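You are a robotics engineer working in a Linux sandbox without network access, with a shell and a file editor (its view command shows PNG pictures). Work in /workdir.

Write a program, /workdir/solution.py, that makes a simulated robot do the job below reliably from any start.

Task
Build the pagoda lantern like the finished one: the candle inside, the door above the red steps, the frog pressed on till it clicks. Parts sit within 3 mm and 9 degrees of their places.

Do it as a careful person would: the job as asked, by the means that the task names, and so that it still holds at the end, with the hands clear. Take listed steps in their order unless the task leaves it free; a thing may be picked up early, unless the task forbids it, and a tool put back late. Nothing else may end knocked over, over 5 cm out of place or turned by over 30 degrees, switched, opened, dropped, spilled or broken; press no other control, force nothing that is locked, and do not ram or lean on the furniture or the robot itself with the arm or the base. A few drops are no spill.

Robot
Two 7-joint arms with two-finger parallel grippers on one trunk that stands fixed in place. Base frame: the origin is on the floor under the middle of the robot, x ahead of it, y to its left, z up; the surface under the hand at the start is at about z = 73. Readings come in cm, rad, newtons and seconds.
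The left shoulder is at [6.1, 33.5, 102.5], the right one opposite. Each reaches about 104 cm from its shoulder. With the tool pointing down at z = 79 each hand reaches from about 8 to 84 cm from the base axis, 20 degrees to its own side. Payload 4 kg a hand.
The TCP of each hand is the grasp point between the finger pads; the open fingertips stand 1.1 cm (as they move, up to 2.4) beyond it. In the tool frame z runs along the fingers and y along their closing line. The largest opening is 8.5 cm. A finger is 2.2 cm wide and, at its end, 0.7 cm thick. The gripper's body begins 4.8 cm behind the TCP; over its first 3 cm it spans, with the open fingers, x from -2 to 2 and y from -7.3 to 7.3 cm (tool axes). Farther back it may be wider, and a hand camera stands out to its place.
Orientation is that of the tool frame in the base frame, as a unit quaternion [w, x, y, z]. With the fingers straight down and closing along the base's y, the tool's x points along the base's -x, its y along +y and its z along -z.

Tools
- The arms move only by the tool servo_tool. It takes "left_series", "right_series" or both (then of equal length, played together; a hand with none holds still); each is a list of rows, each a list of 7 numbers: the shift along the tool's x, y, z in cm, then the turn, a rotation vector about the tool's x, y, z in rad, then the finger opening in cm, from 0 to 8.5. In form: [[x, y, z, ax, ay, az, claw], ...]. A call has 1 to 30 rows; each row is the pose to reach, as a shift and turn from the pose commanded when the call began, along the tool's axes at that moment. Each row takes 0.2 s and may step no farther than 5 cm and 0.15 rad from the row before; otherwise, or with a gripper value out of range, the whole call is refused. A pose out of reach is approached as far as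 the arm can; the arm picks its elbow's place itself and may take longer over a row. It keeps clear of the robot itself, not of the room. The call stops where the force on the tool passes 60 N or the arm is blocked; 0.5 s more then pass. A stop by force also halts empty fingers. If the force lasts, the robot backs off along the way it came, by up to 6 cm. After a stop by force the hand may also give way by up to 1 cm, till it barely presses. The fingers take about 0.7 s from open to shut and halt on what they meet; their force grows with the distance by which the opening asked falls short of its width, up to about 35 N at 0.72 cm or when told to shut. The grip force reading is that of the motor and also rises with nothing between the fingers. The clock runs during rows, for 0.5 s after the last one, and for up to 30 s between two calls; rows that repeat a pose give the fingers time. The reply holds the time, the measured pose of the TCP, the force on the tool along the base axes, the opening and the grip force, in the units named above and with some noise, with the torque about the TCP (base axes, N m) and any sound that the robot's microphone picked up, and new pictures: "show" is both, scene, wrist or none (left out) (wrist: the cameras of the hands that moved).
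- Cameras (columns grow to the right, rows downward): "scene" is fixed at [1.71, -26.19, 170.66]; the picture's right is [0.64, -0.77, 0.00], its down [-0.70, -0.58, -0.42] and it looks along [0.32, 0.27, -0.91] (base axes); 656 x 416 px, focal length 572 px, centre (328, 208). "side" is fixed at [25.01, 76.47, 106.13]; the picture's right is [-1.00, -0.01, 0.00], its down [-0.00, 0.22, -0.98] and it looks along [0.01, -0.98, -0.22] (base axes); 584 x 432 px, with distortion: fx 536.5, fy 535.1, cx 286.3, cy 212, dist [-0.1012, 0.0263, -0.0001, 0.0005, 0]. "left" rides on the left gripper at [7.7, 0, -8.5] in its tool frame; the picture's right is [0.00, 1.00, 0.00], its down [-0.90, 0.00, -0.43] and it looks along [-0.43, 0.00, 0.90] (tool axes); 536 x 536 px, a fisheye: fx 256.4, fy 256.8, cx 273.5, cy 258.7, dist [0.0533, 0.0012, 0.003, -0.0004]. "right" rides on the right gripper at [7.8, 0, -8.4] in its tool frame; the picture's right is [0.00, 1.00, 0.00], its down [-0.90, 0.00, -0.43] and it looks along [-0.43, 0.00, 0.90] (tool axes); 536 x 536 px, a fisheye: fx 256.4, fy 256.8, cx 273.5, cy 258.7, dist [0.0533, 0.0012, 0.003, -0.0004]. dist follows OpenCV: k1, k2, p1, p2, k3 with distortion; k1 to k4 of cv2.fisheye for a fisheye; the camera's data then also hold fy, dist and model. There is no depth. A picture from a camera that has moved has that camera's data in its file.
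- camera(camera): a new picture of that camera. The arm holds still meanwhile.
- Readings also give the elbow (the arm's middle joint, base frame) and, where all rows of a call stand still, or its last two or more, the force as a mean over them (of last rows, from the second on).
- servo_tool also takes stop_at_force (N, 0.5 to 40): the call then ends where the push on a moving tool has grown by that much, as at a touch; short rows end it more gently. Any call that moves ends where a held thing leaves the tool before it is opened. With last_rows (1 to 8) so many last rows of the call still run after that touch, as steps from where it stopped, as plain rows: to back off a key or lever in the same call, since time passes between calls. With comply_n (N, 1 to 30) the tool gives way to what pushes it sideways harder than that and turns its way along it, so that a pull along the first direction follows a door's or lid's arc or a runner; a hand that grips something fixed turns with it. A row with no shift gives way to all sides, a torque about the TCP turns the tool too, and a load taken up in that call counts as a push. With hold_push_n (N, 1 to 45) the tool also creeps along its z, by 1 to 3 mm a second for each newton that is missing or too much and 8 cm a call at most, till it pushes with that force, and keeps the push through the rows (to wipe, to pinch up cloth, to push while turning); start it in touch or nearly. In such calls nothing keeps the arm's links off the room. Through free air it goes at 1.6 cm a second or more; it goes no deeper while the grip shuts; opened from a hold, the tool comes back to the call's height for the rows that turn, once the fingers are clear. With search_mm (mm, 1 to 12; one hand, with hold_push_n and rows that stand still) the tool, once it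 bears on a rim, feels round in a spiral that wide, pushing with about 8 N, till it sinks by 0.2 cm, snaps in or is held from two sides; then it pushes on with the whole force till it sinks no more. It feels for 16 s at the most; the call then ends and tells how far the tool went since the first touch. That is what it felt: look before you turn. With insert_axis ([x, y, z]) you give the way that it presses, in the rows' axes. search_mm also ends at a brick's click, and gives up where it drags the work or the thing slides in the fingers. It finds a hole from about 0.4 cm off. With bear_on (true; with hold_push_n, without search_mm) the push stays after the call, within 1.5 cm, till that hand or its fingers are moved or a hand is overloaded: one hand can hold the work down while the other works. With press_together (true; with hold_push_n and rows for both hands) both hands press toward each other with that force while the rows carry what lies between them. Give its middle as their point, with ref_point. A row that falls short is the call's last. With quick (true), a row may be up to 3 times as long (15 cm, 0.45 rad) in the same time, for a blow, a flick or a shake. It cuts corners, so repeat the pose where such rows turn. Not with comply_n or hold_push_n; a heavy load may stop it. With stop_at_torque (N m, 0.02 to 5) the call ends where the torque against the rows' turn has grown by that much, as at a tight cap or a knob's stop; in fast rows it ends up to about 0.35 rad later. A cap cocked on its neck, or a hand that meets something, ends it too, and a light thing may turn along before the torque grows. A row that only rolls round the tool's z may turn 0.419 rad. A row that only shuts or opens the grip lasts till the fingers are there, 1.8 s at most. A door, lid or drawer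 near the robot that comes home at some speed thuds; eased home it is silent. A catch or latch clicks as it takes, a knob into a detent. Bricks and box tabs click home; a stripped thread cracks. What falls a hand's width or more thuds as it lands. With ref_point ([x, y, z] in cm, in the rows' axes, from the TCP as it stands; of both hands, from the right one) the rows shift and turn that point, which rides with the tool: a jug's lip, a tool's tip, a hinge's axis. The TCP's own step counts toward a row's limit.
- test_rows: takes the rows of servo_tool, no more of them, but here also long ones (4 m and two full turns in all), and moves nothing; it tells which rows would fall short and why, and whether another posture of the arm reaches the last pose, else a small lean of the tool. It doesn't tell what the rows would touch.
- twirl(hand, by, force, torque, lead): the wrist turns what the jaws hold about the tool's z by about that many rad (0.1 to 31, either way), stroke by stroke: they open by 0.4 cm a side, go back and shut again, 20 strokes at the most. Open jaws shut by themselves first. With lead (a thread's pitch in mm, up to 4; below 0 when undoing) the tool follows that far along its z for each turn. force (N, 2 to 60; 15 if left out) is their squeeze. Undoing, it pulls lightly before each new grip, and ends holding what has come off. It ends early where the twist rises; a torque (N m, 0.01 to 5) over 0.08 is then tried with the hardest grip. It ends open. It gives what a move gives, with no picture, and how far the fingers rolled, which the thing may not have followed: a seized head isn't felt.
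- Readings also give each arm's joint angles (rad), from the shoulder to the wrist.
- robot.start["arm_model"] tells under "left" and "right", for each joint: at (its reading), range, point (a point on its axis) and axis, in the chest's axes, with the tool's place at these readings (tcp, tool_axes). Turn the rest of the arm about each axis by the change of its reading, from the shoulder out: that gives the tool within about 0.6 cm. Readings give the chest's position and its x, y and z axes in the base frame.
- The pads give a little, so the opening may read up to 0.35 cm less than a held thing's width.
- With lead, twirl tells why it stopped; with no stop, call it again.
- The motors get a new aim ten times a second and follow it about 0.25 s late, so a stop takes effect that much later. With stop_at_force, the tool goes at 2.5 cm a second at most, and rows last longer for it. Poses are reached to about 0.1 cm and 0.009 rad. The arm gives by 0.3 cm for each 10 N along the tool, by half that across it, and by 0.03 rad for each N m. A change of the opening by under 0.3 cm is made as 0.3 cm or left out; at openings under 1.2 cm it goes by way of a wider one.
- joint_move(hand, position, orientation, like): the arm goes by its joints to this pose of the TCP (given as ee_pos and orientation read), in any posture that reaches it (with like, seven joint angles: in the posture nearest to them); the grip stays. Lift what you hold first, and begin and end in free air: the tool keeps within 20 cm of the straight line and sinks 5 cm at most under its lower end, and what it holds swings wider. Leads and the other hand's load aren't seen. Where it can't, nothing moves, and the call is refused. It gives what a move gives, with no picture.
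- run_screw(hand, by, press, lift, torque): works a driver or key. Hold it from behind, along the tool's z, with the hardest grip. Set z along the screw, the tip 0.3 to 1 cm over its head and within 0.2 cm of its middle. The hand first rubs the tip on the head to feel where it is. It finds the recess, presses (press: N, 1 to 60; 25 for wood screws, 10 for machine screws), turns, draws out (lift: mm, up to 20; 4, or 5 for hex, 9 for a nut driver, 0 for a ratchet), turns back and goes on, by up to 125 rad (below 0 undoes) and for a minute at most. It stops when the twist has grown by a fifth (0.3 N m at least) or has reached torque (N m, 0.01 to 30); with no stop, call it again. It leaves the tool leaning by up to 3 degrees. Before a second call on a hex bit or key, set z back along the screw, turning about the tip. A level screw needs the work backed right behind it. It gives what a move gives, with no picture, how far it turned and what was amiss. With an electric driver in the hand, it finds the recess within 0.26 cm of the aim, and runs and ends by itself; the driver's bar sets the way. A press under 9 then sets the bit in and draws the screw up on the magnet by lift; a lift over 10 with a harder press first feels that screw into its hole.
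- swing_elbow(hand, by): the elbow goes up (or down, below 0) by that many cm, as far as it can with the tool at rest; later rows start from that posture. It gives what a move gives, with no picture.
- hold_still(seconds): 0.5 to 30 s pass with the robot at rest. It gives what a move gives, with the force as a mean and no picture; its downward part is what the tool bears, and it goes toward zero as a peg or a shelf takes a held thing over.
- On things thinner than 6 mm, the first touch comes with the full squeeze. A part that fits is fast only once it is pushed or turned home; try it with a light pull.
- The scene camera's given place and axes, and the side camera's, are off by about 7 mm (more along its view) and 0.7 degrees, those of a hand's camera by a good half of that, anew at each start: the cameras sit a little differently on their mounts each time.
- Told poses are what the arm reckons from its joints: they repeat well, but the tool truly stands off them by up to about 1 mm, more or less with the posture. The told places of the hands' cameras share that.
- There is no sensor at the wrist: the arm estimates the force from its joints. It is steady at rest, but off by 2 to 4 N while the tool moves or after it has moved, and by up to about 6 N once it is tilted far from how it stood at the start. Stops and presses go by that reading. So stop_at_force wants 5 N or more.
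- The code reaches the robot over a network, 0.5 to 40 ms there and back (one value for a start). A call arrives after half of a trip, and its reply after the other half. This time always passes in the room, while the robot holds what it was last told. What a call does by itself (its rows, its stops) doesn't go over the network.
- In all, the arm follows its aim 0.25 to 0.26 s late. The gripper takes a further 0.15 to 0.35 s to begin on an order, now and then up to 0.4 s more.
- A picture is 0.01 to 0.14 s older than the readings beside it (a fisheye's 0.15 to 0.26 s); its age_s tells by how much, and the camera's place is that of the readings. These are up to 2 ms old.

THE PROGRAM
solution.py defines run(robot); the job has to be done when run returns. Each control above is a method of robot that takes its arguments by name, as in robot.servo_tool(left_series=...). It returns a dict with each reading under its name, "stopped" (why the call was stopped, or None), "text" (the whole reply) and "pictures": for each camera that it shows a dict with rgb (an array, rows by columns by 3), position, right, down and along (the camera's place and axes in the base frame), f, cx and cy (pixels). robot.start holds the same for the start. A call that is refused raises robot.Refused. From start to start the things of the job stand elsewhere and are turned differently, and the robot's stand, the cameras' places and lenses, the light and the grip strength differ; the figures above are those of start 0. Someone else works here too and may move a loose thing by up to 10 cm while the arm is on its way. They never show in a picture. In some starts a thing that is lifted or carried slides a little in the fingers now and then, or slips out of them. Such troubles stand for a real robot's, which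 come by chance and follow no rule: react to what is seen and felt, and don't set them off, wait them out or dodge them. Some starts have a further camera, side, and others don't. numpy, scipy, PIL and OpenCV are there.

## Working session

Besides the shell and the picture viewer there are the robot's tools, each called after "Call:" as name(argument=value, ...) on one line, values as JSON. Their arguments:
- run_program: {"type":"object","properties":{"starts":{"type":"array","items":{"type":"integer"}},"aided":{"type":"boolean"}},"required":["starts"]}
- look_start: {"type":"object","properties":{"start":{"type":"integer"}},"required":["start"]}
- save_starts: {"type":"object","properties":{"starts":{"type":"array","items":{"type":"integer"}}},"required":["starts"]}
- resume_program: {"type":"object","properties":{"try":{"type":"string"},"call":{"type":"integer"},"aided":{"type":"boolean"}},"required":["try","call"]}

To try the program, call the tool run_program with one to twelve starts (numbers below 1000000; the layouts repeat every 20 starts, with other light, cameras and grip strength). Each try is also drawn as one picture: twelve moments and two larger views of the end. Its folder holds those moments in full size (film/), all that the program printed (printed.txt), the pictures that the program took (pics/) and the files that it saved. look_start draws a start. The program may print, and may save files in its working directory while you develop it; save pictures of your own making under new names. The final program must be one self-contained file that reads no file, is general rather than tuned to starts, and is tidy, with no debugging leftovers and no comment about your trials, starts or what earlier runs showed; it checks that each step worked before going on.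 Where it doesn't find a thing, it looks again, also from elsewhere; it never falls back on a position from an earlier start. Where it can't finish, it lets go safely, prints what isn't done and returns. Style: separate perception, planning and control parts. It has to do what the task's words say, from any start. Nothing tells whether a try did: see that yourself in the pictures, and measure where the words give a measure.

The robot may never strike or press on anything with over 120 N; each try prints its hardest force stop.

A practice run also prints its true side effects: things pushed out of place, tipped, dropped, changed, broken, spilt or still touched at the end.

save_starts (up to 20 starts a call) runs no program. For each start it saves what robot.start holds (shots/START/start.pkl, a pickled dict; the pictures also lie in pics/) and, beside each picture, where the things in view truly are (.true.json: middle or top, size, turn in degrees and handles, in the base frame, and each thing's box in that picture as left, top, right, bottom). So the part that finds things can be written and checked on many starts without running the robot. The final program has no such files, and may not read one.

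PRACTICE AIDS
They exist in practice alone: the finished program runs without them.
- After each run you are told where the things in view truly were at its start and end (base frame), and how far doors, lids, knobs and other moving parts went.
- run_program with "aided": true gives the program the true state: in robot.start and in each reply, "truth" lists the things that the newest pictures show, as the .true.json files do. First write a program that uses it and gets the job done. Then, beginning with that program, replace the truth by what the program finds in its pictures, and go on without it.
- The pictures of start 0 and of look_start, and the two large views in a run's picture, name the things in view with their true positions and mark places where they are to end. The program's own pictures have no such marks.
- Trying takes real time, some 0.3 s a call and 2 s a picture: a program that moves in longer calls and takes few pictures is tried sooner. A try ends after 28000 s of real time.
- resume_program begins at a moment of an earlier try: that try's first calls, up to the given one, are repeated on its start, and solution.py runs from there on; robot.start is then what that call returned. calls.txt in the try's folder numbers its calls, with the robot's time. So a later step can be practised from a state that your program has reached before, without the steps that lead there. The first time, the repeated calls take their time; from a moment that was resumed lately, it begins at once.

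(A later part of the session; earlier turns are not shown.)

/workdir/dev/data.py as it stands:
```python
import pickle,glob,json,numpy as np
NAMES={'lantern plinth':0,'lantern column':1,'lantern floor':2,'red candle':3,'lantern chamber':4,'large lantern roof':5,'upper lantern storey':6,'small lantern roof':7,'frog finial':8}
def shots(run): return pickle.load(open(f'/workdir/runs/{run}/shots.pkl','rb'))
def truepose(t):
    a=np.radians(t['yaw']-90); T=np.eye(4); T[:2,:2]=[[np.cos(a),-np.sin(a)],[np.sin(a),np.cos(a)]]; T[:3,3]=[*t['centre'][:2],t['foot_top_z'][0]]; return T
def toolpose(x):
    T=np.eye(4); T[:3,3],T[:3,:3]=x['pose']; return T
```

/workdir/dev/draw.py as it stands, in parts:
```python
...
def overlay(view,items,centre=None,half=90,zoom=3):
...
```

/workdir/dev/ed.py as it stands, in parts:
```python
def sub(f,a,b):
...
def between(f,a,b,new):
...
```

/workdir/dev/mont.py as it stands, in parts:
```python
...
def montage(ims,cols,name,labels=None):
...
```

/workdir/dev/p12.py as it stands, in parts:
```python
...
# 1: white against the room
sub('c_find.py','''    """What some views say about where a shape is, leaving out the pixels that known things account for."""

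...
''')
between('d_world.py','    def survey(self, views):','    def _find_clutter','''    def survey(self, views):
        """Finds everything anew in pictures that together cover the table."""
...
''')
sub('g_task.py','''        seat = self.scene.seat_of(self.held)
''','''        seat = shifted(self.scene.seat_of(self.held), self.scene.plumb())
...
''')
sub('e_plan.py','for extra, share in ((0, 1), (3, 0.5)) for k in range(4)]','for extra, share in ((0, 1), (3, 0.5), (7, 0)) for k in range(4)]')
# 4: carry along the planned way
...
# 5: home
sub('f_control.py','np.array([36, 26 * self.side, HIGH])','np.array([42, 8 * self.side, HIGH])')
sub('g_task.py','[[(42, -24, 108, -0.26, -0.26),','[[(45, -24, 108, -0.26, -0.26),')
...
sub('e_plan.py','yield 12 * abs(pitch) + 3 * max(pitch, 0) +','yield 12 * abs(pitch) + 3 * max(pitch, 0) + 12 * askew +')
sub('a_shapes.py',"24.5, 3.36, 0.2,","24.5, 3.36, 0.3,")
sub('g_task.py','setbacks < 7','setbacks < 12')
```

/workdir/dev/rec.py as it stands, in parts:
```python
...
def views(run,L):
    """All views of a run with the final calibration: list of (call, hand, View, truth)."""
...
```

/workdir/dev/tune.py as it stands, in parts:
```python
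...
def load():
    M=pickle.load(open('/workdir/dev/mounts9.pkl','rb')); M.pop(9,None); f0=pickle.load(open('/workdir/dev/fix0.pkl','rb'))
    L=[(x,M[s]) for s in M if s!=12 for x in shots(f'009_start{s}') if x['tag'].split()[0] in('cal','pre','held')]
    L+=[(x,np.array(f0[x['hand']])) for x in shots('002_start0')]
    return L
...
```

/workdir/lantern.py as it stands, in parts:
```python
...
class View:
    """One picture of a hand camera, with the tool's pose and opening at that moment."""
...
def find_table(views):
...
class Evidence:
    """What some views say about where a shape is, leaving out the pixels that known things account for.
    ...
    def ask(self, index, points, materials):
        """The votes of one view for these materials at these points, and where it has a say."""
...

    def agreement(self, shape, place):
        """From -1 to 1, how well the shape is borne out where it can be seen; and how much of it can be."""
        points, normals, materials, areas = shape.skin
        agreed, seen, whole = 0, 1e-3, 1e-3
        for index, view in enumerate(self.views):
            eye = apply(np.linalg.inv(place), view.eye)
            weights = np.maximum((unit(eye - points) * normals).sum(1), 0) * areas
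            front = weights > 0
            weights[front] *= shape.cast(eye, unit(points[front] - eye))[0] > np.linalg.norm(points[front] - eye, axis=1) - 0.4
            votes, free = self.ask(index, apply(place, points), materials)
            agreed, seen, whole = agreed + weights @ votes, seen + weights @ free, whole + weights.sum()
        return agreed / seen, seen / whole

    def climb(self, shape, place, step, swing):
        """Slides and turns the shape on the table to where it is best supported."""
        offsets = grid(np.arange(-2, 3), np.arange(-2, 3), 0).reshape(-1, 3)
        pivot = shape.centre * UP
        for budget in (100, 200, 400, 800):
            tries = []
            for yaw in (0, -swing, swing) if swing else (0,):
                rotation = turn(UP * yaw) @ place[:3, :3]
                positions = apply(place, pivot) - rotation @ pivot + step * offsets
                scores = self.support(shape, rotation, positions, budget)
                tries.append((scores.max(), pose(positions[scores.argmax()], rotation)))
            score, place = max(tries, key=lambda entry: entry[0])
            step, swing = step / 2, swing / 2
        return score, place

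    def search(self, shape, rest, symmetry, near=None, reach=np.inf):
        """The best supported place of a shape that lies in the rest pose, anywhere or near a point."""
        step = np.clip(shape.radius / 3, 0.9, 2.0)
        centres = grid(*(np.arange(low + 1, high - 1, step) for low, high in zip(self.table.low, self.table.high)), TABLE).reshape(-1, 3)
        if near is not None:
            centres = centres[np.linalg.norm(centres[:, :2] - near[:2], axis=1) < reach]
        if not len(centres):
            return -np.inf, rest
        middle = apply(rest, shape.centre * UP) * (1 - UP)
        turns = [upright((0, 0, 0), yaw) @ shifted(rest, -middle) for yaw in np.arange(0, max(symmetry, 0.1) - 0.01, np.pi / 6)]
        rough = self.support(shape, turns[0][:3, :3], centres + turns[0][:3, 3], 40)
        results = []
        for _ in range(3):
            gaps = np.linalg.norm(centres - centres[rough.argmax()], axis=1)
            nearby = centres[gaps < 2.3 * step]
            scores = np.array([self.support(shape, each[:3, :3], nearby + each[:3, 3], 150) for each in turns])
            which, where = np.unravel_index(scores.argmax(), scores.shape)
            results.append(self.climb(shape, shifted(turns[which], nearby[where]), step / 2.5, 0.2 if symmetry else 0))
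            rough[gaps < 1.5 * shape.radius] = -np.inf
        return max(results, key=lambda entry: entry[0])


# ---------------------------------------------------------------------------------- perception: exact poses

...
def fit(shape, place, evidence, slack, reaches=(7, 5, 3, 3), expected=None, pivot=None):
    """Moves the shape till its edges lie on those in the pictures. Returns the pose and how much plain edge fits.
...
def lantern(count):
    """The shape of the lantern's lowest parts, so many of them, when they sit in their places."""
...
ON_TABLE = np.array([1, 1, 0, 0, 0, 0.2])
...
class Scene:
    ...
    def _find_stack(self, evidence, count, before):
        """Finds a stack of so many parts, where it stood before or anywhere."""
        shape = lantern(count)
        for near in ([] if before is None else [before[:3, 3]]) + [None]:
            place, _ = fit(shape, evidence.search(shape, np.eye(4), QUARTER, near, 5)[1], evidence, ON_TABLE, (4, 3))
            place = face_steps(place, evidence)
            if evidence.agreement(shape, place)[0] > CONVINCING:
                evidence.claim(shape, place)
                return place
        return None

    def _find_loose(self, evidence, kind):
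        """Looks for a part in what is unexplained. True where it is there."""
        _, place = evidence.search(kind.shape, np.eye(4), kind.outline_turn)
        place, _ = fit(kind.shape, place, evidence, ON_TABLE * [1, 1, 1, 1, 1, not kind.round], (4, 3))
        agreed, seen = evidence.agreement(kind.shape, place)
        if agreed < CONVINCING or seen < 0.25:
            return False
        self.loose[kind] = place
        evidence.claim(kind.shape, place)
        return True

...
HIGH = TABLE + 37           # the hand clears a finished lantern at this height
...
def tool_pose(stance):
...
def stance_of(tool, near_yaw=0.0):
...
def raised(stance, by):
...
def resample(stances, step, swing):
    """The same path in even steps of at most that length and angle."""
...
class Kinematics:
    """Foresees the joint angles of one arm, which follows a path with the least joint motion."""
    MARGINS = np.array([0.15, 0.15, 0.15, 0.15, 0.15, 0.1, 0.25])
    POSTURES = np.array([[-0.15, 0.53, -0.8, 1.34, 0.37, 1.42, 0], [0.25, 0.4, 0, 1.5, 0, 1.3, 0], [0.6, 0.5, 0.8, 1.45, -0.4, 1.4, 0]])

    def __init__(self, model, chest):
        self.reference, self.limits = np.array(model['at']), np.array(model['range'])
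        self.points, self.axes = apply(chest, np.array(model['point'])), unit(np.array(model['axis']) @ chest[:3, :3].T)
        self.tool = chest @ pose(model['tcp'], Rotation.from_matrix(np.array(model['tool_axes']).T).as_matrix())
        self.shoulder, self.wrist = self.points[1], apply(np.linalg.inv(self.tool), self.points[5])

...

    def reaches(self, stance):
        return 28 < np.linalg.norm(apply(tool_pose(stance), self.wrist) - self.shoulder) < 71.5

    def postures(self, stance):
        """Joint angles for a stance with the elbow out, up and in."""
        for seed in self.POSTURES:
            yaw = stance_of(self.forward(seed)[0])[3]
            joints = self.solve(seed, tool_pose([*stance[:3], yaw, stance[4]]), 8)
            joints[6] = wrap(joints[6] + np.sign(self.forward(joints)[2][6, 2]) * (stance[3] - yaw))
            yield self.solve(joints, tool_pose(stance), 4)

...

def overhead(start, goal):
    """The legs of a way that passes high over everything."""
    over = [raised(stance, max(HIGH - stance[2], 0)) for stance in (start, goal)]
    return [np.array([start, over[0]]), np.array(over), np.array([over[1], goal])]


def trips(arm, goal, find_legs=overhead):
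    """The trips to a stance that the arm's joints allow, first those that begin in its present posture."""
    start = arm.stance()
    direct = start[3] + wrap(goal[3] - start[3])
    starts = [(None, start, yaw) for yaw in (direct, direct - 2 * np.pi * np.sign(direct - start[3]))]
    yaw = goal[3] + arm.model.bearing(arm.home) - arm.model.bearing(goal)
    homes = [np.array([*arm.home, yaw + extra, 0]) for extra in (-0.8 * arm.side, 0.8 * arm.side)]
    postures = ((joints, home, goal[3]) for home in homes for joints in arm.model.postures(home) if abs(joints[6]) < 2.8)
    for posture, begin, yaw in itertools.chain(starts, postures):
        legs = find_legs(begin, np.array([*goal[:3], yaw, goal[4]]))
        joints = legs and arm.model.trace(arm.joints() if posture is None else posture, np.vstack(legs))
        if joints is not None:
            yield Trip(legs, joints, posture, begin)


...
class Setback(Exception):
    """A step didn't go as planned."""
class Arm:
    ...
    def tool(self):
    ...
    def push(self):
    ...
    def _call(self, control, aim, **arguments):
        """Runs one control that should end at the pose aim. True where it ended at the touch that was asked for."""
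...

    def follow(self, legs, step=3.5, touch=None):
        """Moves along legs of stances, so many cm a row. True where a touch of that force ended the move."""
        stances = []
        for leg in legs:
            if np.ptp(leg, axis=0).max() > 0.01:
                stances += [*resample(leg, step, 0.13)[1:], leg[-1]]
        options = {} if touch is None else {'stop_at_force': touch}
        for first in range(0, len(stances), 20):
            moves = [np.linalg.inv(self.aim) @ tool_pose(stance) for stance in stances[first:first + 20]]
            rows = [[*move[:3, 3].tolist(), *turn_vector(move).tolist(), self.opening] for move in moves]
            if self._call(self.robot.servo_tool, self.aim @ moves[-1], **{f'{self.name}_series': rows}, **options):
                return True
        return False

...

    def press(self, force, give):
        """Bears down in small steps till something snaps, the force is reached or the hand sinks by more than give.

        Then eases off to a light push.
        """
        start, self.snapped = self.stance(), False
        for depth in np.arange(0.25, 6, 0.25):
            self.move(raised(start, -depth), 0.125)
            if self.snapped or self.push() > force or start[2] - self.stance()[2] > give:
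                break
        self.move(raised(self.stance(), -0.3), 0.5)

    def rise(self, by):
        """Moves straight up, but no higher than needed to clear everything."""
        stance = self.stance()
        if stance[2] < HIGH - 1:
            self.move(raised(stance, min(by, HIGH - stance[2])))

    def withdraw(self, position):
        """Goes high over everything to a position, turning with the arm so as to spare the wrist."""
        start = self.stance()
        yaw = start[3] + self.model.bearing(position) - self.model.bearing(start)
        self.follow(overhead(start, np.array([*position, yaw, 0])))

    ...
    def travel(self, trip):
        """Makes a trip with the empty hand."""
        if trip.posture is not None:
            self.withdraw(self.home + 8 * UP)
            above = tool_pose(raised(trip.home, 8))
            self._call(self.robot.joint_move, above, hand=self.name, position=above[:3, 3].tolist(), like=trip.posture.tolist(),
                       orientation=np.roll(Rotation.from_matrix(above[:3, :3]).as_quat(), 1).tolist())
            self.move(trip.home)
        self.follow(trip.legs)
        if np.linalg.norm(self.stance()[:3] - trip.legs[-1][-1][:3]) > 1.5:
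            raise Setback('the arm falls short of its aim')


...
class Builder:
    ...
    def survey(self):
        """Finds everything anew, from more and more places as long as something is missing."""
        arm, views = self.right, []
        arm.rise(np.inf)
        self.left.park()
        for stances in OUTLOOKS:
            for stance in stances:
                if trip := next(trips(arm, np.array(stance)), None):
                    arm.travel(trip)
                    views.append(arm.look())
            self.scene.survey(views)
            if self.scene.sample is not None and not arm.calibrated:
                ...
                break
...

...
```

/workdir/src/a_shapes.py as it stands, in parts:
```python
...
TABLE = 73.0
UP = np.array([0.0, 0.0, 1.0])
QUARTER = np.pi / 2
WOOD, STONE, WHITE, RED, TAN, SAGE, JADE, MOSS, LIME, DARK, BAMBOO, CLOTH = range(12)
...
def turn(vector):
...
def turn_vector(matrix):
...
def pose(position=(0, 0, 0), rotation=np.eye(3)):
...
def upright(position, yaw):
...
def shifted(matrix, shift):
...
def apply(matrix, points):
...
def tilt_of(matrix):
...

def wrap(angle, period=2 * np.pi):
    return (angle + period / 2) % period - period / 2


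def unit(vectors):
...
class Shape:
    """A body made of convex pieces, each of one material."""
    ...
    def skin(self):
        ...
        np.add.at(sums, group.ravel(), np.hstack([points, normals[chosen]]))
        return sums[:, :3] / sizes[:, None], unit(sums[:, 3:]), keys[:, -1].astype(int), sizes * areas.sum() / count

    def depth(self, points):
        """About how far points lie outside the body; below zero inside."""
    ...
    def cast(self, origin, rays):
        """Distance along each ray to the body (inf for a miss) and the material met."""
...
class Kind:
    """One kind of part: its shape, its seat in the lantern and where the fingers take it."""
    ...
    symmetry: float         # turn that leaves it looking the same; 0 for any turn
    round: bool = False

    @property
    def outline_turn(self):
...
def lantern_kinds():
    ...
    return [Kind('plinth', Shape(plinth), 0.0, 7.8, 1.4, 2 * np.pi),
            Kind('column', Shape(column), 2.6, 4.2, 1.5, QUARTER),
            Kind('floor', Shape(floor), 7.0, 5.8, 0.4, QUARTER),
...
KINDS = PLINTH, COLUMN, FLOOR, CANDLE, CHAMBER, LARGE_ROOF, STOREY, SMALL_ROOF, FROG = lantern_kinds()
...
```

```bash
cd /workdir && awk '$1>=76 && $1<=101' runs/014_start64/log.txt | cut -c1-200;  python dev/calls.py 014_start64 78 104 j; awk '$1>=36 && $1<=56' runs/014_start66/log.txt | cut -c1-200;  python dev/calls.py 014_start66 38 47
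```

```text
 77   refine chamber True err [-0.17  0.07 -0.  ] -90 tilt 0
 77   face chamber False err [-0.17  0.07 -0.  ] 0 tilt 0
 79   refine chamber True err [-0.17  0.07  0.  ] 0 tilt 0
 79   face chamber False err [-0.17  0.07  0.  ] 0 tilt 0
 81   refine chamber True err [-0.17  0.07  0.  ] 0 tilt 0
 81   face chamber False err [-0.17  0.07  0.  ] 0 tilt 0
 95 calib [ 0.47 -0.2  -0.59] [-0.55 -0.11 -0.47] 604
 98   refine chamber True err [-0.17  0.07  0.  ] 0 tilt 0
 98   face chamber True err [-0.17  0.07  0.  ] 0 tilt 0
 98 plan chamber ('right', '', array([-42.,   0.]), -226, 7.2)
100 Setback: the left arm refused: row 1 steps farther than a row can; nothing moved
78 r servo 7 t120.3 [ 61.95 -18.7   86.5 ] [  3.2 -11.6  -0.1] F [ 2.1  0.  -0.6] w 8.52 8.5 0.0    [-0.26  0.93 -1.02  1.5   1.    1.06  2.21]
79 camera right
80 r servo 5 t122.0 [ 61.95 -18.79  90.51] [ 3.3 -0.2 -0. ] F [ 2.8  0.4 -1. ] w 8.52 8.5 0.1    [-0.2   0.98 -1.06  1.19  0.83  1.4   2.43]
81 camera right
82 r servo 20 t126.8 [ 29.98 -49.95 110.05] [-45.6  -0.2   0.5] F [-0.1  0.5 -0.5] w 8.52 8.5 0.0    [-2.05  0.32 -1.79  1.71  0.3   1.5   2.58]
83 r servo 1 t127.5 [ 29.99 -49.94 110.05] [-45.5   0.    0. ] F [-0.3 -0.5 -0.2] w 8.52 8.5 0.0    [-2.04  0.31 -1.78  1.7   0.3   1.51  2.58]
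84 l servo 20 t132.2 [41.22 11.42 98.99] [-0.1 -0.  -0.1] F [-1.7  1.7  0.7] w 8.52 8.5 0.1    [ 0.18  0.35 -0.5   1.67  0.18  1.17  2.42]
85 camera left
86 l servo 8 t134.3 [41.17 11.51 85.93] [-0.2 20.  -0.2] F [0.5 0.3 0.3] w 8.52 8.5 0.1    [ 0.16  0.73 -0.45  1.58  0.12  1.19  2.53]
87 camera left
88 l servo 7 t136.3 [41.18 11.5  88.04] [  0.1 -20.    0.1] F [-0.4  1.  -0.8] w 8.52 8.5 0.1    [ 0.68  0.34 -0.04  2.16  0.59  0.45  1.9 ]
89 camera left
90 l servo 14 t139.6 [41.26 11.45 85.96] [90.1 -0.2  0.1] F [-0.1  1.9 -1.1] w 8.52 8.5 0.1    [ 0.63  0.49  0.11  1.89 -0.07  0.77  1.09]
91 camera left
92 l servo 14 t142.9 [41.21 11.47 86.  ] [-179.8   -0.     0.1] F [-0.6  1.2  0.6] w 8.52 8.5 0.0    [ 0.93  0.52  0.54  1.91 -0.36  0.81 -0.19]
93 camera left
94 l servo 14 t146.3 [41.33 11.51 92.01] [89.8  0.   0.2] F [-0.7  1.7  0.7] w 8.52 8.5 0.0    [ 0.63  0.39  0.12  1.81 -0.06  0.95  1.09]
95 camera left
96 l servo 20 t151.5 [39.59 -5.93 78.39] [  3.3 -22.7   0. ] F [-0.3  0.4 -1.3] w 8.52 8.5 0.0    [1.14 0.74 0.11 1.84 0.65 0.47 1.45]
97 l servo 11 t154.3 [ 61.86 -18.72  83.5 ] [  3.4 -23.   -0.1] F [-1.3  1.6  0.2] w 8.52 8.5 0.1    [ 0.84  1.13 -0.11  0.71  0.47  1.09  2.03]
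98 camera left
99 l servo 20 t157.8 [ 61.72 -18.6  102.23] [  3.3 -23.4  -0.2] F [-1.3  1.6  0.4] w 8.52 8.5 0.0    [ 0.87  1.16 -0.06  0.04  0.38  1.68  2.29]
100 servo_tool left REFUSED row 1 steps farther than a row can; nothing moved
101 l servo 4 t159.0 [ 61.6  -18.42 102.99] [  3.3 -23.5  -0.5] F [-1.   1.   0.6] w 8.52 8.5 0.0    [ 0.87  1.15 -0.06  0.03  0.38  1.69  2.29]
102 l servo 20 t159.9 [ 61.5  -18.35 103.51] [  3.2 -23.5  -0.5] F [-0.4  1.7  0.3] w 8.52 8.5 0.2    [ 0.87  1.15 -0.06  0.02  0.38  1.7   2.29]
103 servo_tool left REFUSED row 1 steps farther than a row can; nothing moved
104 l servo 3 t161.4 [ 61.4  -18.16 104.54] [  3.1 -24.1  -0.8] F [-1.1  2.4 -0.9] w 8.52 8.5 0.0    [ 0.87  1.13 -0.05  0.05  0.38  1.69  2.29]
 36   push 5 True gap -0.00 [0.7 0.2 0.2] 
 39   tower True [ 51.75 -10.88] -76.1 err [-0.05  0.12  0.  ] 0 tilt 0
 39   top True 0.82 [ 0.01  0.01 -0.02] [-0.  -0.2 -0.2] err [-0.05  0.12  0.  ] 0 tilt 0
 39 The column is in place.
 39 plan floor ('right', '', array([-7.,  0.]), 21, 7.6)
 41   refine floor True err [1.56 4.71 0.  ] 0 tilt 0
 44 Setback: the fingers did not close on the floor as they should
 51 survey 3 built 2 missing [] tipped []
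 51 plan floor ('right', '', array([-278.,   -0.]), 21, 7.6)
 54   refine floor True err [-0.07  0.09  0.  ] 0 tilt 0
38 r servo 4 t59.4 [ 51.78 -10.86  86.38] [-75.9   0.    0. ] F [ 0.1 -0.1 -1.1] w 5.44 5.4 0.1    
39 camera right
40 r servo 13 t62.8 [39.49 -4.98 81.27] [-7.5 -0.1  0. ] F [-0.4 -0.2 -0.1] w 7.63 7.6 0.0    
41 camera right
42 r servo 2 t64.0 [39.54 -4.95 80.33] [-7.1 -0.1  0. ] F [0.2 0.2 0.8] w 7.63 7.6 0.0    
43 r servo 5 t66.7 [39.57 -4.92 75.6 ] [-7.  -0.1 -0.3] F [-0.5  1.2  5.2] w 7.81 7.6 0.7 7   
44 r servo 1 t67.8 [39.5  -5.02 75.32] [-6.9  0.   0. ] F [ 0.7  0.2 -0.8] w 5.0 5.0 0.1    
45 r servo 11 t70.5 [ 39.48  -4.96 110.05] [-6.9 -0.1  0.1] F [ 0.3  1.  -0.6] w 5.0 5.0 0.1    
46 r servo 9 t72.8 [ 45.02 -24.   108.04] [-14.7 -14.7  -0.2] F [-0.6 -1.  -0.1] w 8.5 8.5 0.0    
47 camera right
```

```bash
cd /workdir && python dev/slips.py '01[0124]_*' 2>&1 | cut -c1-230; python - <<'E'
import sys; sys.path[:0]=['/workdir/dev']
from data import *
for r in (1,2,8,9,10,11,12,34):
    S=shots(f'009_start{r}'); 
    print(r,[(x['tag'],[(t['name'][-6:],t['tilt']) for t in x['truth'] if t['tilt']>5]) for x in S if 'tipped' in x['tag']][::2])
print(S[0].keys(), S[0]['truth'][0])
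E
grep -h slid runs/012*/log.txt | awk '{print $4}' | sort -n | head -5; grep -h " top " runs/012*/log.txt | sort -k4,4n | head -8 | cut -c1-100
```

```text
_start48 105 large roof 2.6s row 9 of 18 from [59.2 24.  77.9] at [54.  13.6 85.3] grip 38.2 3.15 None -> ([55.9, 17.9, 75.3], 0)
_start48 191 storey 2.5s row 8 of 15 from [51.9  9.1 76.2] at [53.5  8.3 90.1] grip 38.5 2.36 None -> ([53.7, 14.8, 74.6], 90)
_start48 206 storey 1.8s row 5 of 16 from [53.7 14.8 76.2] at [53.8 14.8 85.7] grip 38.6 2.39 None -> ([56.7, 16.6, 74.6], 90)
_start53 95 chamber 2.2s row 8 of 20 from [ 37.1 -30.4  77. ] at [ 48.1 -27.7  80.8] grip 44.6 4.54 None -> ([45.8, -26.0, 76.2], 0)
_start53 155 storey 1.4s row 4 of 18 from [57.8 -9.1 76. ] at [57.8 -9.2 83.9] grip 44.2 2.4 None -> ([57.1, -7.7, 75.0], 0)
_start55 51 floor 1.9s row 6 of 20 from [39.8  8.3 75.4] at [44.8  1.7 79.5] grip 34.6 4.81 None -> ([41.6, 5.5, 74.5], 0)
_start58 170 frog 1.5s row 5 of 20 from [ 41.3 -23.2  75.6] at [ 42.3 -23.   82.8] grip 29.6 2.32 None -> ([42.8, -23.3, 74.6], 0)
_start62 52 floor 1.4s row 5 of 15 from [39.4 -9.4 75.3] at [44.1 -8.1 78. ] grip 29.5 5.03 None -> ([42.4, -9.5, 74.5], 0)
207 carries
1 [('tipped lantern column', [('column', 90)]), ('tipped lantern chamber', [('column', 90), ('hamber', 90)]), ('tipped upper lantern storey', [('column', 90), ('hamber', 90), ('storey', 137)])]
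2 [('tipped lantern chamber', [('hamber', 90)]), ('tipped small lantern roof', [('hamber', 90), ('n roof', 137)])]
8 [('tipped lantern column', [('column', 90)])]
9 [('tipped lantern floor', [(' floor', 168)]), ('tipped lantern chamber', [(' floor', 168), ('hamber', 90)]), ('tipped upper lantern storey', [(' floor', 180), ('hamber', 90), ('storey', 90)]), ('tipped small lantern roof', [(' floor', 180), ('hamber', 90), ('storey', 90), ('n roof', 137)])]
10 [('tipped lantern column', [('column', 90)])]
11 [('tipped lantern column', [('column', 90)]), ('tipped lantern chamber', [('column', 90), ('hamber', 90)])]
12 []
34 [('tipped lantern chamber', [('column', 90), ('hamber', 90)]), ('tipped upper lantern storey', [('column', 90), ('hamber', 90), ('storey', 90)])]
dict_keys(['hand', 'tag', 'pic', 'pose', 'truth', 'q', 'w']) {'name': 'lantern plinth', 'centre': [56.8, -1.1, 74.8], 'size': [11.0, 11.1, 3.7], 'yaw': 132.0, 'tilt': 0, 'foot_top_z': [73.0, 76.7]}
0.57
0.58
0.61
0.62
0.62
 62   top True 0.45 [-0.01 -0.01  0.04] [-0.3 -0.6  0. ] err [0.02 0.05 0.  ] 0 tilt 0
 61   top True 0.47 [ 0.07 -0.    0.07] [-1.2 -0.8  0.2] err [-0.01 -0.04  0.  ] 0 tilt 0
 62   top True 0.47 [-0.    0.03 -0.04] [ 0.3 -0.5 -0.1] err [ 0.04 -0.06  0.  ] 1 tilt 0
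 64   top True 0.50 [-0.02 -0.01 -0.14] [ 0.5 -0.6  0. ] err [-0.03 -0.23  0.  ] 0 tilt 0
 78   top True 0.53 [ 0.01  0.05 -0.01] [0.3 0.6 0.3] err [-0.06 -0.15  0.  ] -1 tilt 0
 68   top True 0.59 [-0.01  0.02 -0.03] [-0.1 -0.1 -0.3] err [-0.09  0.1   0.  ] 0 tilt 0
 60   top True 0.61 [-0.04 -0.02 -0.13] [ 0.8  0.2 -0.2] err [ 0.08 -0.01  0.  ] 1 tilt 0
 77   top True 0.62 [ 0.04  0.01 -0.21] [-0.9 -0.5 -0.1] err [-0.21  0.06  0.  ] 0 tilt 0
```

```bash
cd /workdir && cat > dev/candlepics.py <<'E'
import sys; sys.path[:0]=['/workdir/dev','/workdir']
import lantern as L, rec, numpy as np, re
from data import *; from draw import overlay; from mont import montage
ims=[]
for run in ['012_start%d'%n for n in (51,52,53,54,55,56,57,58)]:
    V=rec.views(run,L); c=[int(l.split()[0]) for l in open(f'runs/{run}/log.txt') if 'refine candle' in l][0]
    v=V[c]; P=truepose(v.truth['red candle']); ims.append(overlay(v,[],P[:3,3]+[0,0,1.5],45,3))
montage(ims,4,'pics/m.png')
E
python dev/candlepics.py; grep -h -o '"name": "red candle"[^}]*' shots/0/pics/*.true.json | head -1; python -c "
import json,glob
for t in json.load(open(glob.glob('/workdir/shots/0/pics/*scene*.true.json')[0]))['things']: print(t['name'],t['size'],t['foot_top_z'])"
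```

```text
"name": "red candle", "centre": [34.8, -5.6, 74.2], "size": [3.1, 3.1, 2.4], "yaw": -150.0, "tilt": 0, "foot_top_z": [73.0, 75.4], "box": [164, 114, 192, 140]
lantern plinth [11.0, 11.1, 3.7] [73.0, 76.7]
lantern column [4.2, 4.2, 5.5] [73.0, 78.5]
lantern floor [5.8, 5.8, 3.0] [73.0, 76.0]
red candle [3.1, 3.1, 2.4] [73.0, 75.4]
lantern chamber [5.4, 5.4, 6.5] [73.0, 79.5]
large lantern roof [10.4, 10.4, 4.6] [73.0, 77.6]
upper lantern storey [3.2, 3.2, 4.1] [73.0, 77.1]
small lantern roof [7.4, 7.4, 4.2] [73.0, 77.2]
frog finial [3.4, 3.4, 3.3] [73.0, 76.3]
finished pagoda lantern [11.0, 11.1, 27.8] [73.0, 100.8]
bamboo tray [19.0, 19.0, 1.8] [73.0, 74.8]
```

View /workdir/pics/m.png

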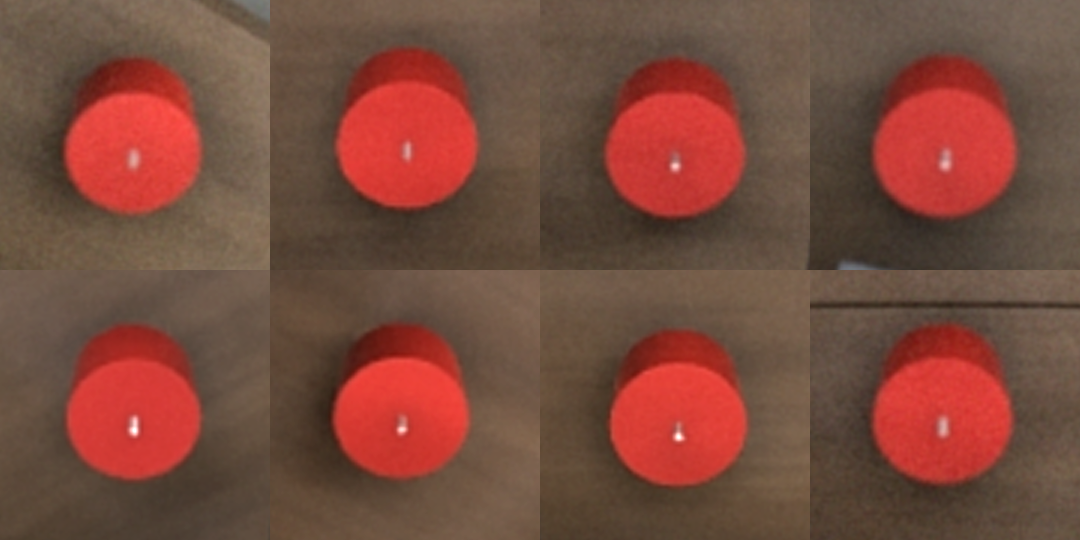

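```bash
cd /workdir && cat > dev/p13.py <<'E'
from ed import *
# ---- shapes
sub('a_shapes.py','''    def depth(self, points):''','''    def resting(self, rotation, spot=(0, 0, 0)):
        """The pose in which the body, so turned, has its middle over a spot and its lowest point level with it."""
        middle = rotation @ (self.centre * UP)
        return pose(spot - np.array([*middle[:2], (self.corners @ rotation[2]).min()]), rotation)

    def depth(self, points):''')
sub('a_shapes.py','''        return sums[:, :3] / sizes[:, None], unit(sums[:, 3:]), keys[:, -1].astype(int), sizes * areas.sum() / count
''','''        normals, materials = unit(sums[:, 3:]), keys[:, -1].astype(int)
        materials[np.isin(materials, (SAGE, JADE)) & (normals[:, 2] < -0.8)] = BAMBOO       # the roofs are bare beneath
        return sums[:, :3] / sizes[:, None], normals, materials, sizes * areas.sum() / count
''')
sub('a_shapes.py','''    round: bool = False

''','''    lying: tuple = ()       # tilts, in degrees, at which it comes to rest after a fall
    handles: tuple = ()     # heights above its foot and widths by which it is taken when it lies
    round: bool = False

    @property
    def rests(self):
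        """The rotations in which it may lie."""
        headings = np.arange(4 if self.round and self.symmetry else 1) * QUARTER
        return [turn([0, np.radians(tilt), 0]) @ turn(UP * heading) for tilt in self.lying for heading in headings]

''')
between('a_shapes.py',"            Kind('column'","\n\n\nKINDS",'''            Kind('column', Shape(column), 2.6, 4.2, 1.5, QUARTER, (90, 138), ((2.3, 4.2), (3.3, 4.2))),
            Kind('floor', Shape(floor), 7.0, 5.8, 0.4, QUARTER, (90, 180), ((1.6, 5.8),)),
            Kind('candle', Shape(candle, 0.4), 9.3, 3.1, 1.0, 0.0, (90,), ((1.16, 3.1),), round=True),
            Kind('chamber', Shape(chamber), 9.3, 5.4, 2.0, 2 * np.pi, (90,), ((2.7, 5.4), (3.9, 5.4))),
            Kind('large roof', Shape(large_roof), 14.7, 4.0, 2.45, QUARTER, (144,), ((3.3, 4.0),)),
            Kind('storey', Shape(storey, 0.4), 18.2, 3.2, 0.6, QUARTER, (90, 137), ((1.6, 3.2),)),
            Kind('small roof', Shape(small_roof), 21.2, 2.8, 2.15, QUARTER, (137,), ((3.1, 2.8), (0.4, 7.45))),
            Kind('frog', Shape(frog, 0.3), 24.5, 3.36, 0.3, 2 * np.pi, (105,), ((0.8, 3.36),), round=True)]''')
sub('a_shapes.py','''def wrap(angle''','''def stands(place):
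    """Whether a part in this pose stands upright on the table."""
    return tilt_of(place) < 0.03 and place[2, 3] < TABLE + 0.2


def wrap(angle''')

# ---- finding
between('c_find.py','    def agreement(self, shape, place):','    def climb(','''    def weigh(self, shape, place):
        """Areas (cm2 a view) of the shape's unhidden side: agreeing less disagreeing, open to view, and all of it."""
        points, normals, materials, areas = shape.skin
        sums = np.full(3, 1e-3)
        for index, view in enumerate(self.views):
            eye = apply(np.linalg.inv(place), view.eye)
            weights = np.maximum((unit(eye - points) * normals).sum(1), 0) * areas
            front = weights > 0
            weights[front] *= shape.cast(eye, unit(points[front] - eye))[0] > np.linalg.norm(points[front] - eye, axis=1) - 0.4
            votes, free = self.ask(index, apply(place, points), materials)
            sums += weights @ votes, weights @ free, weights.sum()
        return sums / len(self.views)

    def agreement(self, shape, place):
        """From -1 to 1, how well the shape is borne out where it can be seen; and how much of it can be."""
        agreed, seen, whole = self.weigh(shape, place)
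        return (agreed - 1e-3 / len(self.views)) / seen, seen / whole

''')
sub('c_find.py','sums = np.full(3, 1e-3)','sums = np.array([0, 1e-3, 1e-2])')
sub('c_find.py','(agreed - 1e-3 / len(self.views)) / seen','agreed / seen')
sub('c_find.py','''    def search(self, shape, rest, symmetry, near=None, reach=np.inf):
        """The best supported place of a shape that lies in the rest pose, anywhere or near a point."""''','''    def search(self, shape, rest, symmetry, near=None, reach=np.inf, level=0.0):
        """The best supported place of a shape that rests, so rotated, on a level over the table; anywhere or near a point."""''')
sub('c_find.py','''            return -np.inf, rest
        middle = apply(rest, shape.centre * UP) * (1 - UP)
        turns = [upright((0, 0, 0), yaw) @ shifted(rest, -middle) for yaw in''','''            return np.eye(4)
        turns = [shape.resting(turn(UP * yaw) @ rest, UP * level) for yaw in''')
sub('c_find.py','''            rough[gaps < 1.5 * shape.radius] = -np.inf
        return max(results, key=lambda entry: entry[0])
''','''            rough[gaps < 1.5 * shape.radius] = -np.inf
            if np.isinf(rough.max()):
                break
        return max(results, key=lambda entry: entry[0])[1]
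''')
sub('d_world.py','evidence.search(shape, np.eye(4), QUARTER, near, 5)[1]','evidence.search(shape, np.eye(3), QUARTER, near, 5)')
sub('d_world.py','_, place = evidence.search(kind.shape, np.eye(4), kind.outline_turn)','place = evidence.search(kind.shape, np.eye(3), kind.outline_turn)')

# ---- reach
between('e_plan.py','    def reaches(self, stance):','    def postures(','''    def ceiling(self, stance):
        """How high the TCP can go from a stance."""
        wrist = apply(tool_pose(stance), self.wrist) - self.shoulder
        return stance[2] - wrist[2] + np.sqrt(max(self.LENGTH ** 2 - wrist[:2] @ wrist[:2], 0))

    def reaches(self, stance):
        """Whether the arm gets to a stance, clear of the trunk, and can leave it upward."""
        wrist = apply(tool_pose(stance), self.wrist)
        return 28 < np.linalg.norm(wrist - self.shoulder) < self.LENGTH and wrist[0] > 12 and self.ceiling(stance) > TABLE + 24

''')
sub('e_plan.py','''    MARGINS = np''','''    LENGTH = 71.5           # from the shoulder to the wrist
    MARGINS = np''')
between('e_plan.py','def overhead(start, goal):','    """The trips to a stance','''def overhead(model, start, goal):
    """The legs of a way that passes over everything, as high as the arm reaches."""
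    across = resample([raised(stance, max(HIGH - stance[2], 0)) for stance in (start, goal)], 3, 0.12)
    across[:, 2] = [min(stance[2], model.ceiling(stance)) for stance in across]
    return [np.array([start, across[0]]), across, np.array([across[-1], goal])]


def trips(arm, goal, find_legs):
''')
sub('g_task.py','trips(arm, np.array(stance))','trips(arm, np.array(stance), partial(overhead, arm.model))')
sub('f_control.py','self.follow(overhead(start,','self.follow(overhead(self.model, start,')
between('f_control.py','    def follow(self','    def press(','''    def _rows(self, waypoints):
        """Takes as many poses off the list as fit into one call; returns them as moves from the present aim."""
        moves, reached = [np.eye(4)], self.aim
        while waypoints and len(moves) <= 20 and np.linalg.norm(turn_vector(moves[-1])) < 1.5:
            step = np.linalg.inv(reached) @ waypoints[0]
            share = 1 / max(np.linalg.norm(step[:3, 3]) / 4.5, np.linalg.norm(turn_vector(step)) / 0.135, 1)
            reached = waypoints.pop(0) if share == 1 else reached @ pose(share * step[:3, 3], turn(share * turn_vector(step)))
            moves.append(np.linalg.inv(self.aim) @ reached)
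        return moves[1:]

    def follow(self, legs, step=3.5, touch=None):
        """Moves along legs of stances, so many cm a row. True where a touch of that force ended the move."""
        waypoints = [tool_pose(stance) for leg in legs if np.ptp(leg, axis=0).max() > 0.01
                     for stance in (*resample(leg, step, 0.13)[1:], leg[-1])]
        options = {} if touch is None else {'stop_at_force': touch}
        while waypoints:
            moves = self._rows(waypoints)
            rows, aim = [[*move[:3, 3].tolist(), *turn_vector(move).tolist(), self.opening] for move in moves], self.aim @ moves[-1]
            if self._call(self.robot.servo_tool, aim, **{f'{self.name}_series': rows}, **options):
                return True
            gap = np.linalg.inv(aim) @ self.tool()
            if self.push() < 12 and (np.linalg.norm(gap[:3, 3]) > 1.5 or np.linalg.norm(turn_vector(gap)) > 0.2):
                raise Setback(f'the {self.name} arm falls short of its aim')
        return False

    def move(self, goal, step=3.5, touch=None):
        """Moves straight to a stance near by. True where a touch ended the move."""
        return self.follow([np.array([stance_of(self.aim, goal[3]), goal])], step, touch)

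    def feel(self, goal, step, force=6):
        """Moves straight toward a stance. True where something is in the way: it stops the hand twice at one place."""
        stops = []
        while self.move(goal, step, force + min(len(stops), 3)):
            stops.append(self.stance()[:3])
            if len(stops) > 6 or (len(stops) > 1 and np.linalg.norm(stops[-1] - stops[-2]) < 0.12):
                return True
        return False

    def settle(self, goal, wary=False):
        """Moves to a stance near by, feeling its way if wary, and corrects till it is there exactly."""
        for _ in range(3):
            if self.feel(goal, 1.5) if wary else self.move(goal, 1.5):
                raise Setback('the hand met something on its way')
            gap = self.stance(goal[3]) - goal
            if np.linalg.norm(gap[:3]) < 0.08 and np.linalg.norm(gap[3:]) < 0.015:
                return
        if np.linalg.norm(gap[:3]) > 0.3 or np.linalg.norm(gap[3:]) > 0.04:
            raise Setback(f'the {self.name} arm falls short of its aim')

''')
sub('f_control.py','''        if stance[2] < HIGH - 1:
            self.move(raised(stance, min(by, HIGH - stance[2])))
''','''        room = min(HIGH, self.model.ceiling(stance)) - stance[2]
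        if room > 1:
            self.move(raised(stance, min(by, room)))
''')
sub('f_control.py','''        self.follow(trip.legs)
        if np.linalg.norm(self.stance()[:3] - trip.legs[-1][-1][:3]) > 1.5:
            raise Setback('the arm falls short of its aim')
''','''        self.follow(trip.legs)
''')
E
cd dev && python p13.py && cd .. && ./build.sh && cat > dev/resttest.py <<'E'
import sys; sys.path[:0]=['/workdir/dev','/workdir']
from lantern import *; import lantern as L; from data import *; import time, rec
np.set_printoptions(precision=2,suppress=True,linewidth=220)
TN={i:n for n,i in NAMES.items()}
def scores(ev,kind,near,reach=3):
    out=[]
    for i,rest in enumerate([np.eye(3)]+kind.rests):
        p=ev.search(kind.shape,rest,2*np.pi if i else kind.outline_turn,near,reach)
        p,m=fit(kind.shape,p,ev,ON_TABLE*[1,1,1,1,1,bool(i) or not kind.round],(4,3))
        a,s,w=ev.weigh(kind.shape,p); out.append((round(np.degrees(tilt_of(p))),a,a/s,m))
    return out
def show(tag,out): print(tag,' | '.join('%3d a%5.1f %.2f m%4.0f'%o for o in out),flush=True)
if sys.argv[1]=='t':
  M=pickle.load(open('/workdir/dev/mounts9.pkl','rb'))
  for r in (1,2,8,9,10,11,34):
    S=shots(f'009_start{r}'); m=M[r] if r in M else M[f'009_start{r}']
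    mk=lambda x: View(x['pic'],m[x['hand']] if isinstance(m,dict) else m,toolpose(x),min(x['w'],8.5))
    sv=[x for x in S if x['tag']=='survey2']; views=[mk(x) for x in sv]; table=find_table(views); truth={t['name']:t for x in sv for t in x['truth']}
    for n,t in truth.items():
        if t['tilt']>20:
            k=KINDS[NAMES[n]]; known=[(KINDS[NAMES[o]].shape,truepose(u)) for o,u in truth.items() if o in NAMES and u['tilt']<5]
            show('%2d %-10s %3d far '%(r,k.name,t['tilt']),scores(Evidence(views,table,known,True),k,np.array(t['centre'])))
            for x in S:
                if x['tag']=='tipped '+n:
                    u=[q for q in x['truth'] if q['name']==n]
                    if u: show('%2d %-10s %3d near'%(r,k.name,u[0]['tilt']),scores(Evidence([mk(x)],table,known),k,np.array(u[0]['centre'])))
else:
  for run in sys.argv[1:]:
    V=rec.views(run,L); views=list(V.values())[:3]; table=find_table(views); truth={n:t for v in views for n,t in v.truth.items()}
    for k in KINDS[1:]:
        known=[(KINDS[NAMES[o]].shape,truepose(u)) for o,u in truth.items() if o in NAMES and o!=TN[KINDS.index(k)]]+[(lantern(9),truepose(truth['finished pagoda lantern']))]
        n=TN[KINDS.index(k)]
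        show('%s %-10s far '%(run[-2:],k.name),scores(Evidence(views,table,known,True),k,np.array(truth[n]['centre'])))
        c=[int(l.split()[0]) for l in open(f'runs/{run}/log.txt') if 'refine %s True'%k.name in l][-1]
        known=[(KINDS[NAMES[o]].shape,truepose(u)) for o,u in V[c].truth.items() if o in NAMES and o!=n]
        show('%s %-10s near'%(run[-2:],k.name),scores(Evidence([V[c]],table,known),k,np.array(V[c].truth[n]['centre'])))
E
python -c "
import pickle; M=pickle.load(open('dev/mounts9.pkl','rb')); print(list(M.items())[:2])"; python dev/resttest.py t
```

```text
[(1, array([-0.0499182 , -0.07197128, -0.17186695,  0.00344691, -0.00595989,
       -0.00175109])), (2, array([-0.09055783,  0.16363612,  0.2188305 , -0.00412348,  0.00850791,
        0.00367571]))]
 1 column      90 far    0 a 19.8 0.87 m  80 |  90 a 18.4 0.75 m  57 | 138 a 19.0 0.78 m  56
 1 column      90 near   0 a 14.1 0.68 m  14 |  90 a 18.6 0.87 m  69 | 138 a 15.5 0.74 m  48
 1 column      90 near   0 a 12.9 0.64 m  25 |  90 a 14.6 0.65 m  17 | 138 a 15.4 0.77 m  30
 1 chamber     90 far    0 a 27.9 0.75 m 130 |  90 a 34.7 0.91 m 129
 1 chamber     90 near   0 a 19.4 0.56 m  61 |  90 a 30.2 0.88 m 116
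 1 chamber     90 near   0 a 20.7 0.63 m  63 |  90 a 28.0 0.83 m  59
 1 storey     137 far    0 a  9.5 0.92 m  40 |  90 a 10.1 0.92 m  40 | 137 a 10.6 0.93 m  54
 1 storey     137 near   0 a 11.2 0.98 m  27 |  90 a 12.0 0.98 m  27 | 137 a 12.3 0.96 m  36
 1 storey     137 near   0 a 10.6 0.92 m  16 |  90 a 11.5 0.90 m  34 | 137 a 11.1 0.81 m  27
 2 chamber     90 far    0 a 26.0 0.73 m 132 |  90 a 30.4 0.82 m 127
 2 chamber     90 near   0 a 23.8 0.71 m 134 |  90 a 27.4 0.79 m  65
 2 chamber     90 near   0 a 24.3 0.79 m  63 |  90 a 29.0 0.92 m  30
 2 small roof 137 far    0 a-16.7 -0.36 m   9 | 137 a -6.2 -0.22 m  50
 2 small roof 137 near   0 a-22.9 -0.52 m  18 | 137 a-12.3 -0.56 m   9
 2 small roof 137 near   0 a-15.9 -0.36 m   5 | 137 a -4.4 -0.18 m  30
 8 column      90 far    0 a 16.7 0.77 m  72 |  90 a 18.2 0.75 m  93 | 138 a 16.5 0.69 m  40
 8 column      90 near   0 a 12.9 0.63 m  38 |  90 a 10.1 0.44 m  20 | 138 a 11.2 0.55 m  36
 8 column      90 near   0 a 12.8 0.67 m  30 |  90 a 14.0 0.63 m  23 | 138 a 12.5 0.64 m  20
 8 chamber     90 far    0 a-26.8 -0.94 m   2 |  90 a-28.6 -0.95 m   2Traceback (most recent call last):
  File "/workdir/dev/resttest.py", line 16, in <module>
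    S=shots(f'009_start{r}'); m=M[r] if r in M else M[f'009_start{r}']
                                                    ~^^^^^^^^^^^^^^^^^
KeyError: '009_start9'
```

```bash
cd /workdir && python dev/resttest.py 012_start51 012_start53 012_start56 012_start59 | sort -k2,3 -s
```

```text
51 candle     far    0 a  5.7 1.00 m  49 |  90 a  5.4 0.99 m  37
53 candle     far    0 a  9.0 1.00 m  71 |  90 a  8.7 0.99 m  54
56 candle     far    0 a  9.7 1.00 m  66 |  90 a  9.2 0.98 m  51
59 candle     far    0 a  8.5 1.00 m  59 |  90 a  7.9 0.99 m  43
51 candle     near   0 a  8.8 1.00 m  58 |  90 a  8.4 0.97 m  29
53 candle     near   0 a  8.7 1.00 m  62 |  90 a  8.2 0.96 m  30
56 candle     near   0 a  8.8 1.00 m  58 |  90 a  8.2 0.96 m  31
59 candle     near   0 a  9.0 1.00 m  62 |  90 a  8.5 0.95 m  38
51 chamber    far    0 a 23.2 0.65 m 159 |  90 a 17.6 0.48 m 116
53 chamber    far    0 a 35.1 0.90 m 199 |  90 a 28.8 0.70 m 145
56 chamber    far    0 a 36.5 0.91 m 202 |  90 a 31.4 0.78 m 158
59 chamber    far    0 a 35.1 0.96 m 231 |  90 a 27.9 0.73 m 173
51 chamber    near   0 a 24.9 0.74 m  19 |  90 a 25.2 0.70 m 151
53 chamber    near   0 a 30.2 0.96 m 183 |  90 a 22.0 0.67 m  27
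56 chamber    near   0 a 27.3 0.80 m  51 |  90 a 25.4 0.73 m 133
59 chamber    near   0 a 32.4 0.96 m 177 |  90 a 24.8 0.69 m 150
51 column     far    0 a 19.1 0.83 m 101 |  90 a 17.7 0.71 m  72 | 138 a 16.0 0.66 m  63
53 column     far    0 a 18.2 0.75 m  85 |  90 a 17.3 0.68 m  62 | 138 a 15.6 0.68 m  45
56 column     far    0 a 18.8 0.72 m  57 |  90 a 18.7 0.70 m  53 | 138 a 16.2 0.60 m  41
59 column     far    0 a 16.5 0.80 m 101 |  90 a 16.3 0.68 m  77 | 138 a 12.2 0.49 m  44
51 column     near   0 a 14.8 0.77 m  73 |  90 a 13.9 0.66 m  32 | 138 a  9.5 0.42 m  19
53 column     near   0 a 14.7 0.78 m  94 |  90 a 15.3 0.73 m  53 | 138 a 13.9 0.78 m  40
56 column     near   0 a 11.5 0.60 m  67 |  90 a  9.9 0.44 m  35 | 138 a 10.8 0.52 m  56
59 column     near   0 a 15.3 0.80 m  26 |  90 a 18.1 0.86 m  67 | 138 a 14.7 0.71 m  46
51 floor      far    0 a 23.1 0.74 m 176 |  90 a 11.2 0.54 m  62 | 180 a 18.6 0.62 m  89
53 floor      far    0 a 21.9 0.70 m 180 |  90 a 10.0 0.50 m  49 | 180 a 18.2 0.60 m  93
56 floor      far    0 a 15.4 0.72 m 132 |  90 a  7.6 0.58 m  49 | 180 a 13.6 0.66 m  72
59 floor      far    0 a 12.9 0.61 m 111 |  90 a  5.2 0.41 m  24 | 180 a 10.9 0.54 m  59
51 floor      near   0 a 18.4 0.64 m 148 |  90 a 10.3 0.54 m  37 | 180 a 15.2 0.57 m  66
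53 floor      near   0 a 18.9 0.66 m 160 |  90 a  9.0 0.44 m  22 | 180 a 16.3 0.61 m  66
56 floor      near   0 a 18.6 0.65 m 157 |  90 a  8.8 0.44 m  33 | 180 a 16.0 0.60 m  65
59 floor      near   0 a 17.9 0.62 m 153 |  90 a  7.1 0.34 m  27 | 180 a 13.6 0.51 m  54
51 frog       far    0 a  3.7 0.63 m  37 | 105 a  2.5 0.47 m  28 | 105 a  2.4 0.42 m  33 | 105 a  2.4 0.42 m  33 | 105 a  2.5 0.42 m  32
53 frog       far    0 a  4.0 0.62 m  36 | 105 a  2.6 0.47 m  25 | 105 a  2.6 0.42 m  20 | 105 a  2.4 0.45 m  21 | 105 a  2.1 0.36 m  24
56 frog       far    0 a  5.6 0.63 m  47 | 105 a  3.7 0.46 m  28 | 105 a  3.8 0.45 m  33 | 105 a  3.5 0.42 m  30 | 105 a  4.2 0.51 m  29
59 frog       far    0 a  1.7 0.58 m  19 | 105 a  1.2 0.45 m   9 | 105 a  1.2 0.41 m  11 | 105 a  1.1 0.43 m  12 | 105 a  1.1 0.36 m  15
51 frog       near   0 a  5.3 0.64 m  38 | 105 a  3.9 0.51 m  22 | 105 a  4.2 0.50 m  27 | 105 a  3.7 0.44 m  28 | 105 a  4.3 0.52 m  31
53 frog       near   0 a  5.0 0.61 m  44 | 105 a  4.1 0.51 m  23 | 105 a  4.2 0.51 m  22 | 105 a  3.6 0.44 m  23 | 105 a  4.6 0.55 m  30
56 frog       near   0 a  5.7 0.69 m  44 | 105 a  4.0 0.49 m  34 | 105 a  4.6 0.56 m  29 | 105 a  4.6 0.54 m  39 | 105 a  4.9 0.60 m  31
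59 frog       near   0 a  5.2 0.61 m  46 | 105 a  4.7 0.58 m  28 | 105 a  4.3 0.50 m  30 | 105 a  4.3 0.51 m  30 | 105 a  4.9 0.57 m  27
51 large roof far    0 a 79.2 0.93 m 217 | 144 a -2.9 -0.06 m  59
51 large roof near   0 a 80.8 0.93 m 174 | 144 a -8.0 -0.18 m  13
53 large roof far    0 a 82.0 0.93 m 234 | 144 a -9.4 -0.19 m  59
53 large roof near   0 a 81.6 0.94 m 175 | 144 a-13.0 -0.37 m   9
56 large roof far    0 a 77.0 0.93 m 217 | 144 a -0.5 -0.01 m  49
56 large roof near   0 a 78.2 0.94 m 185 | 144 a -8.2 -0.24 m  36
59 large roof far    0 a 79.5 0.94 m 212 | 144 a-14.6 -0.27 m  25
59 large roof near   0 a 81.6 0.95 m 169 | 144 a-12.8 -0.35 m   3
51 small roof far    0 a 33.9 0.82 m 144 | 137 a  7.7 0.37 m  48
51 small roof near   0 a 37.2 0.84 m 120 | 137 a -0.8 -0.03 m  24
53 small roof far    0 a 33.4 0.82 m 147 | 137 a  7.7 0.36 m  44
53 small roof near   0 a 34.6 0.78 m 120 | 137 a  1.0 0.04 m  19
56 small roof far    0 a 33.7 0.82 m 142 | 137 a  7.8 0.37 m  47
56 small roof near   0 a 32.6 0.80 m 144 | 137 a  3.7 0.20 m  55
59 small roof far    0 a 35.5 0.85 m 146 | 137 a  6.0 0.26 m  45
59 small roof near   0 a 35.5 0.80 m 123 | 137 a  1.4 0.06 m  20
51 storey     far    0 a  9.0 0.99 m  54 |  90 a  9.3 0.98 m  51 | 137 a  9.0 0.88 m  26
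53 storey     far    0 a 13.9 0.99 m  81 |  90 a 14.5 0.98 m  78 | 137 a 13.5 0.91 m  54
56 storey     far    0 a 12.6 0.97 m  93 |  90 a 12.4 0.90 m  86 | 137 a 12.0 0.87 m  60
59 storey     far    0 a  7.2 0.98 m  68 |  90 a  7.1 0.87 m  63 | 137 a  7.5 0.79 m  22
51 storey     near   0 a 11.7 0.99 m  89 |  90 a 12.3 0.99 m  77 | 137 a 10.5 0.97 m  52
53 storey     near   0 a 11.2 0.99 m  88 |  90 a  9.9 0.79 m  62 | 137 a 10.0 0.75 m  24
56 storey     near   0 a 11.5 0.99 m  86 |  90 a 12.1 0.96 m  76 | 137 a 10.2 0.98 m  54
59 storey     near   0 a 11.3 0.99 m  84 |  90 a 11.5 0.93 m  69 | 137 a  9.7 0.72 m  29
```

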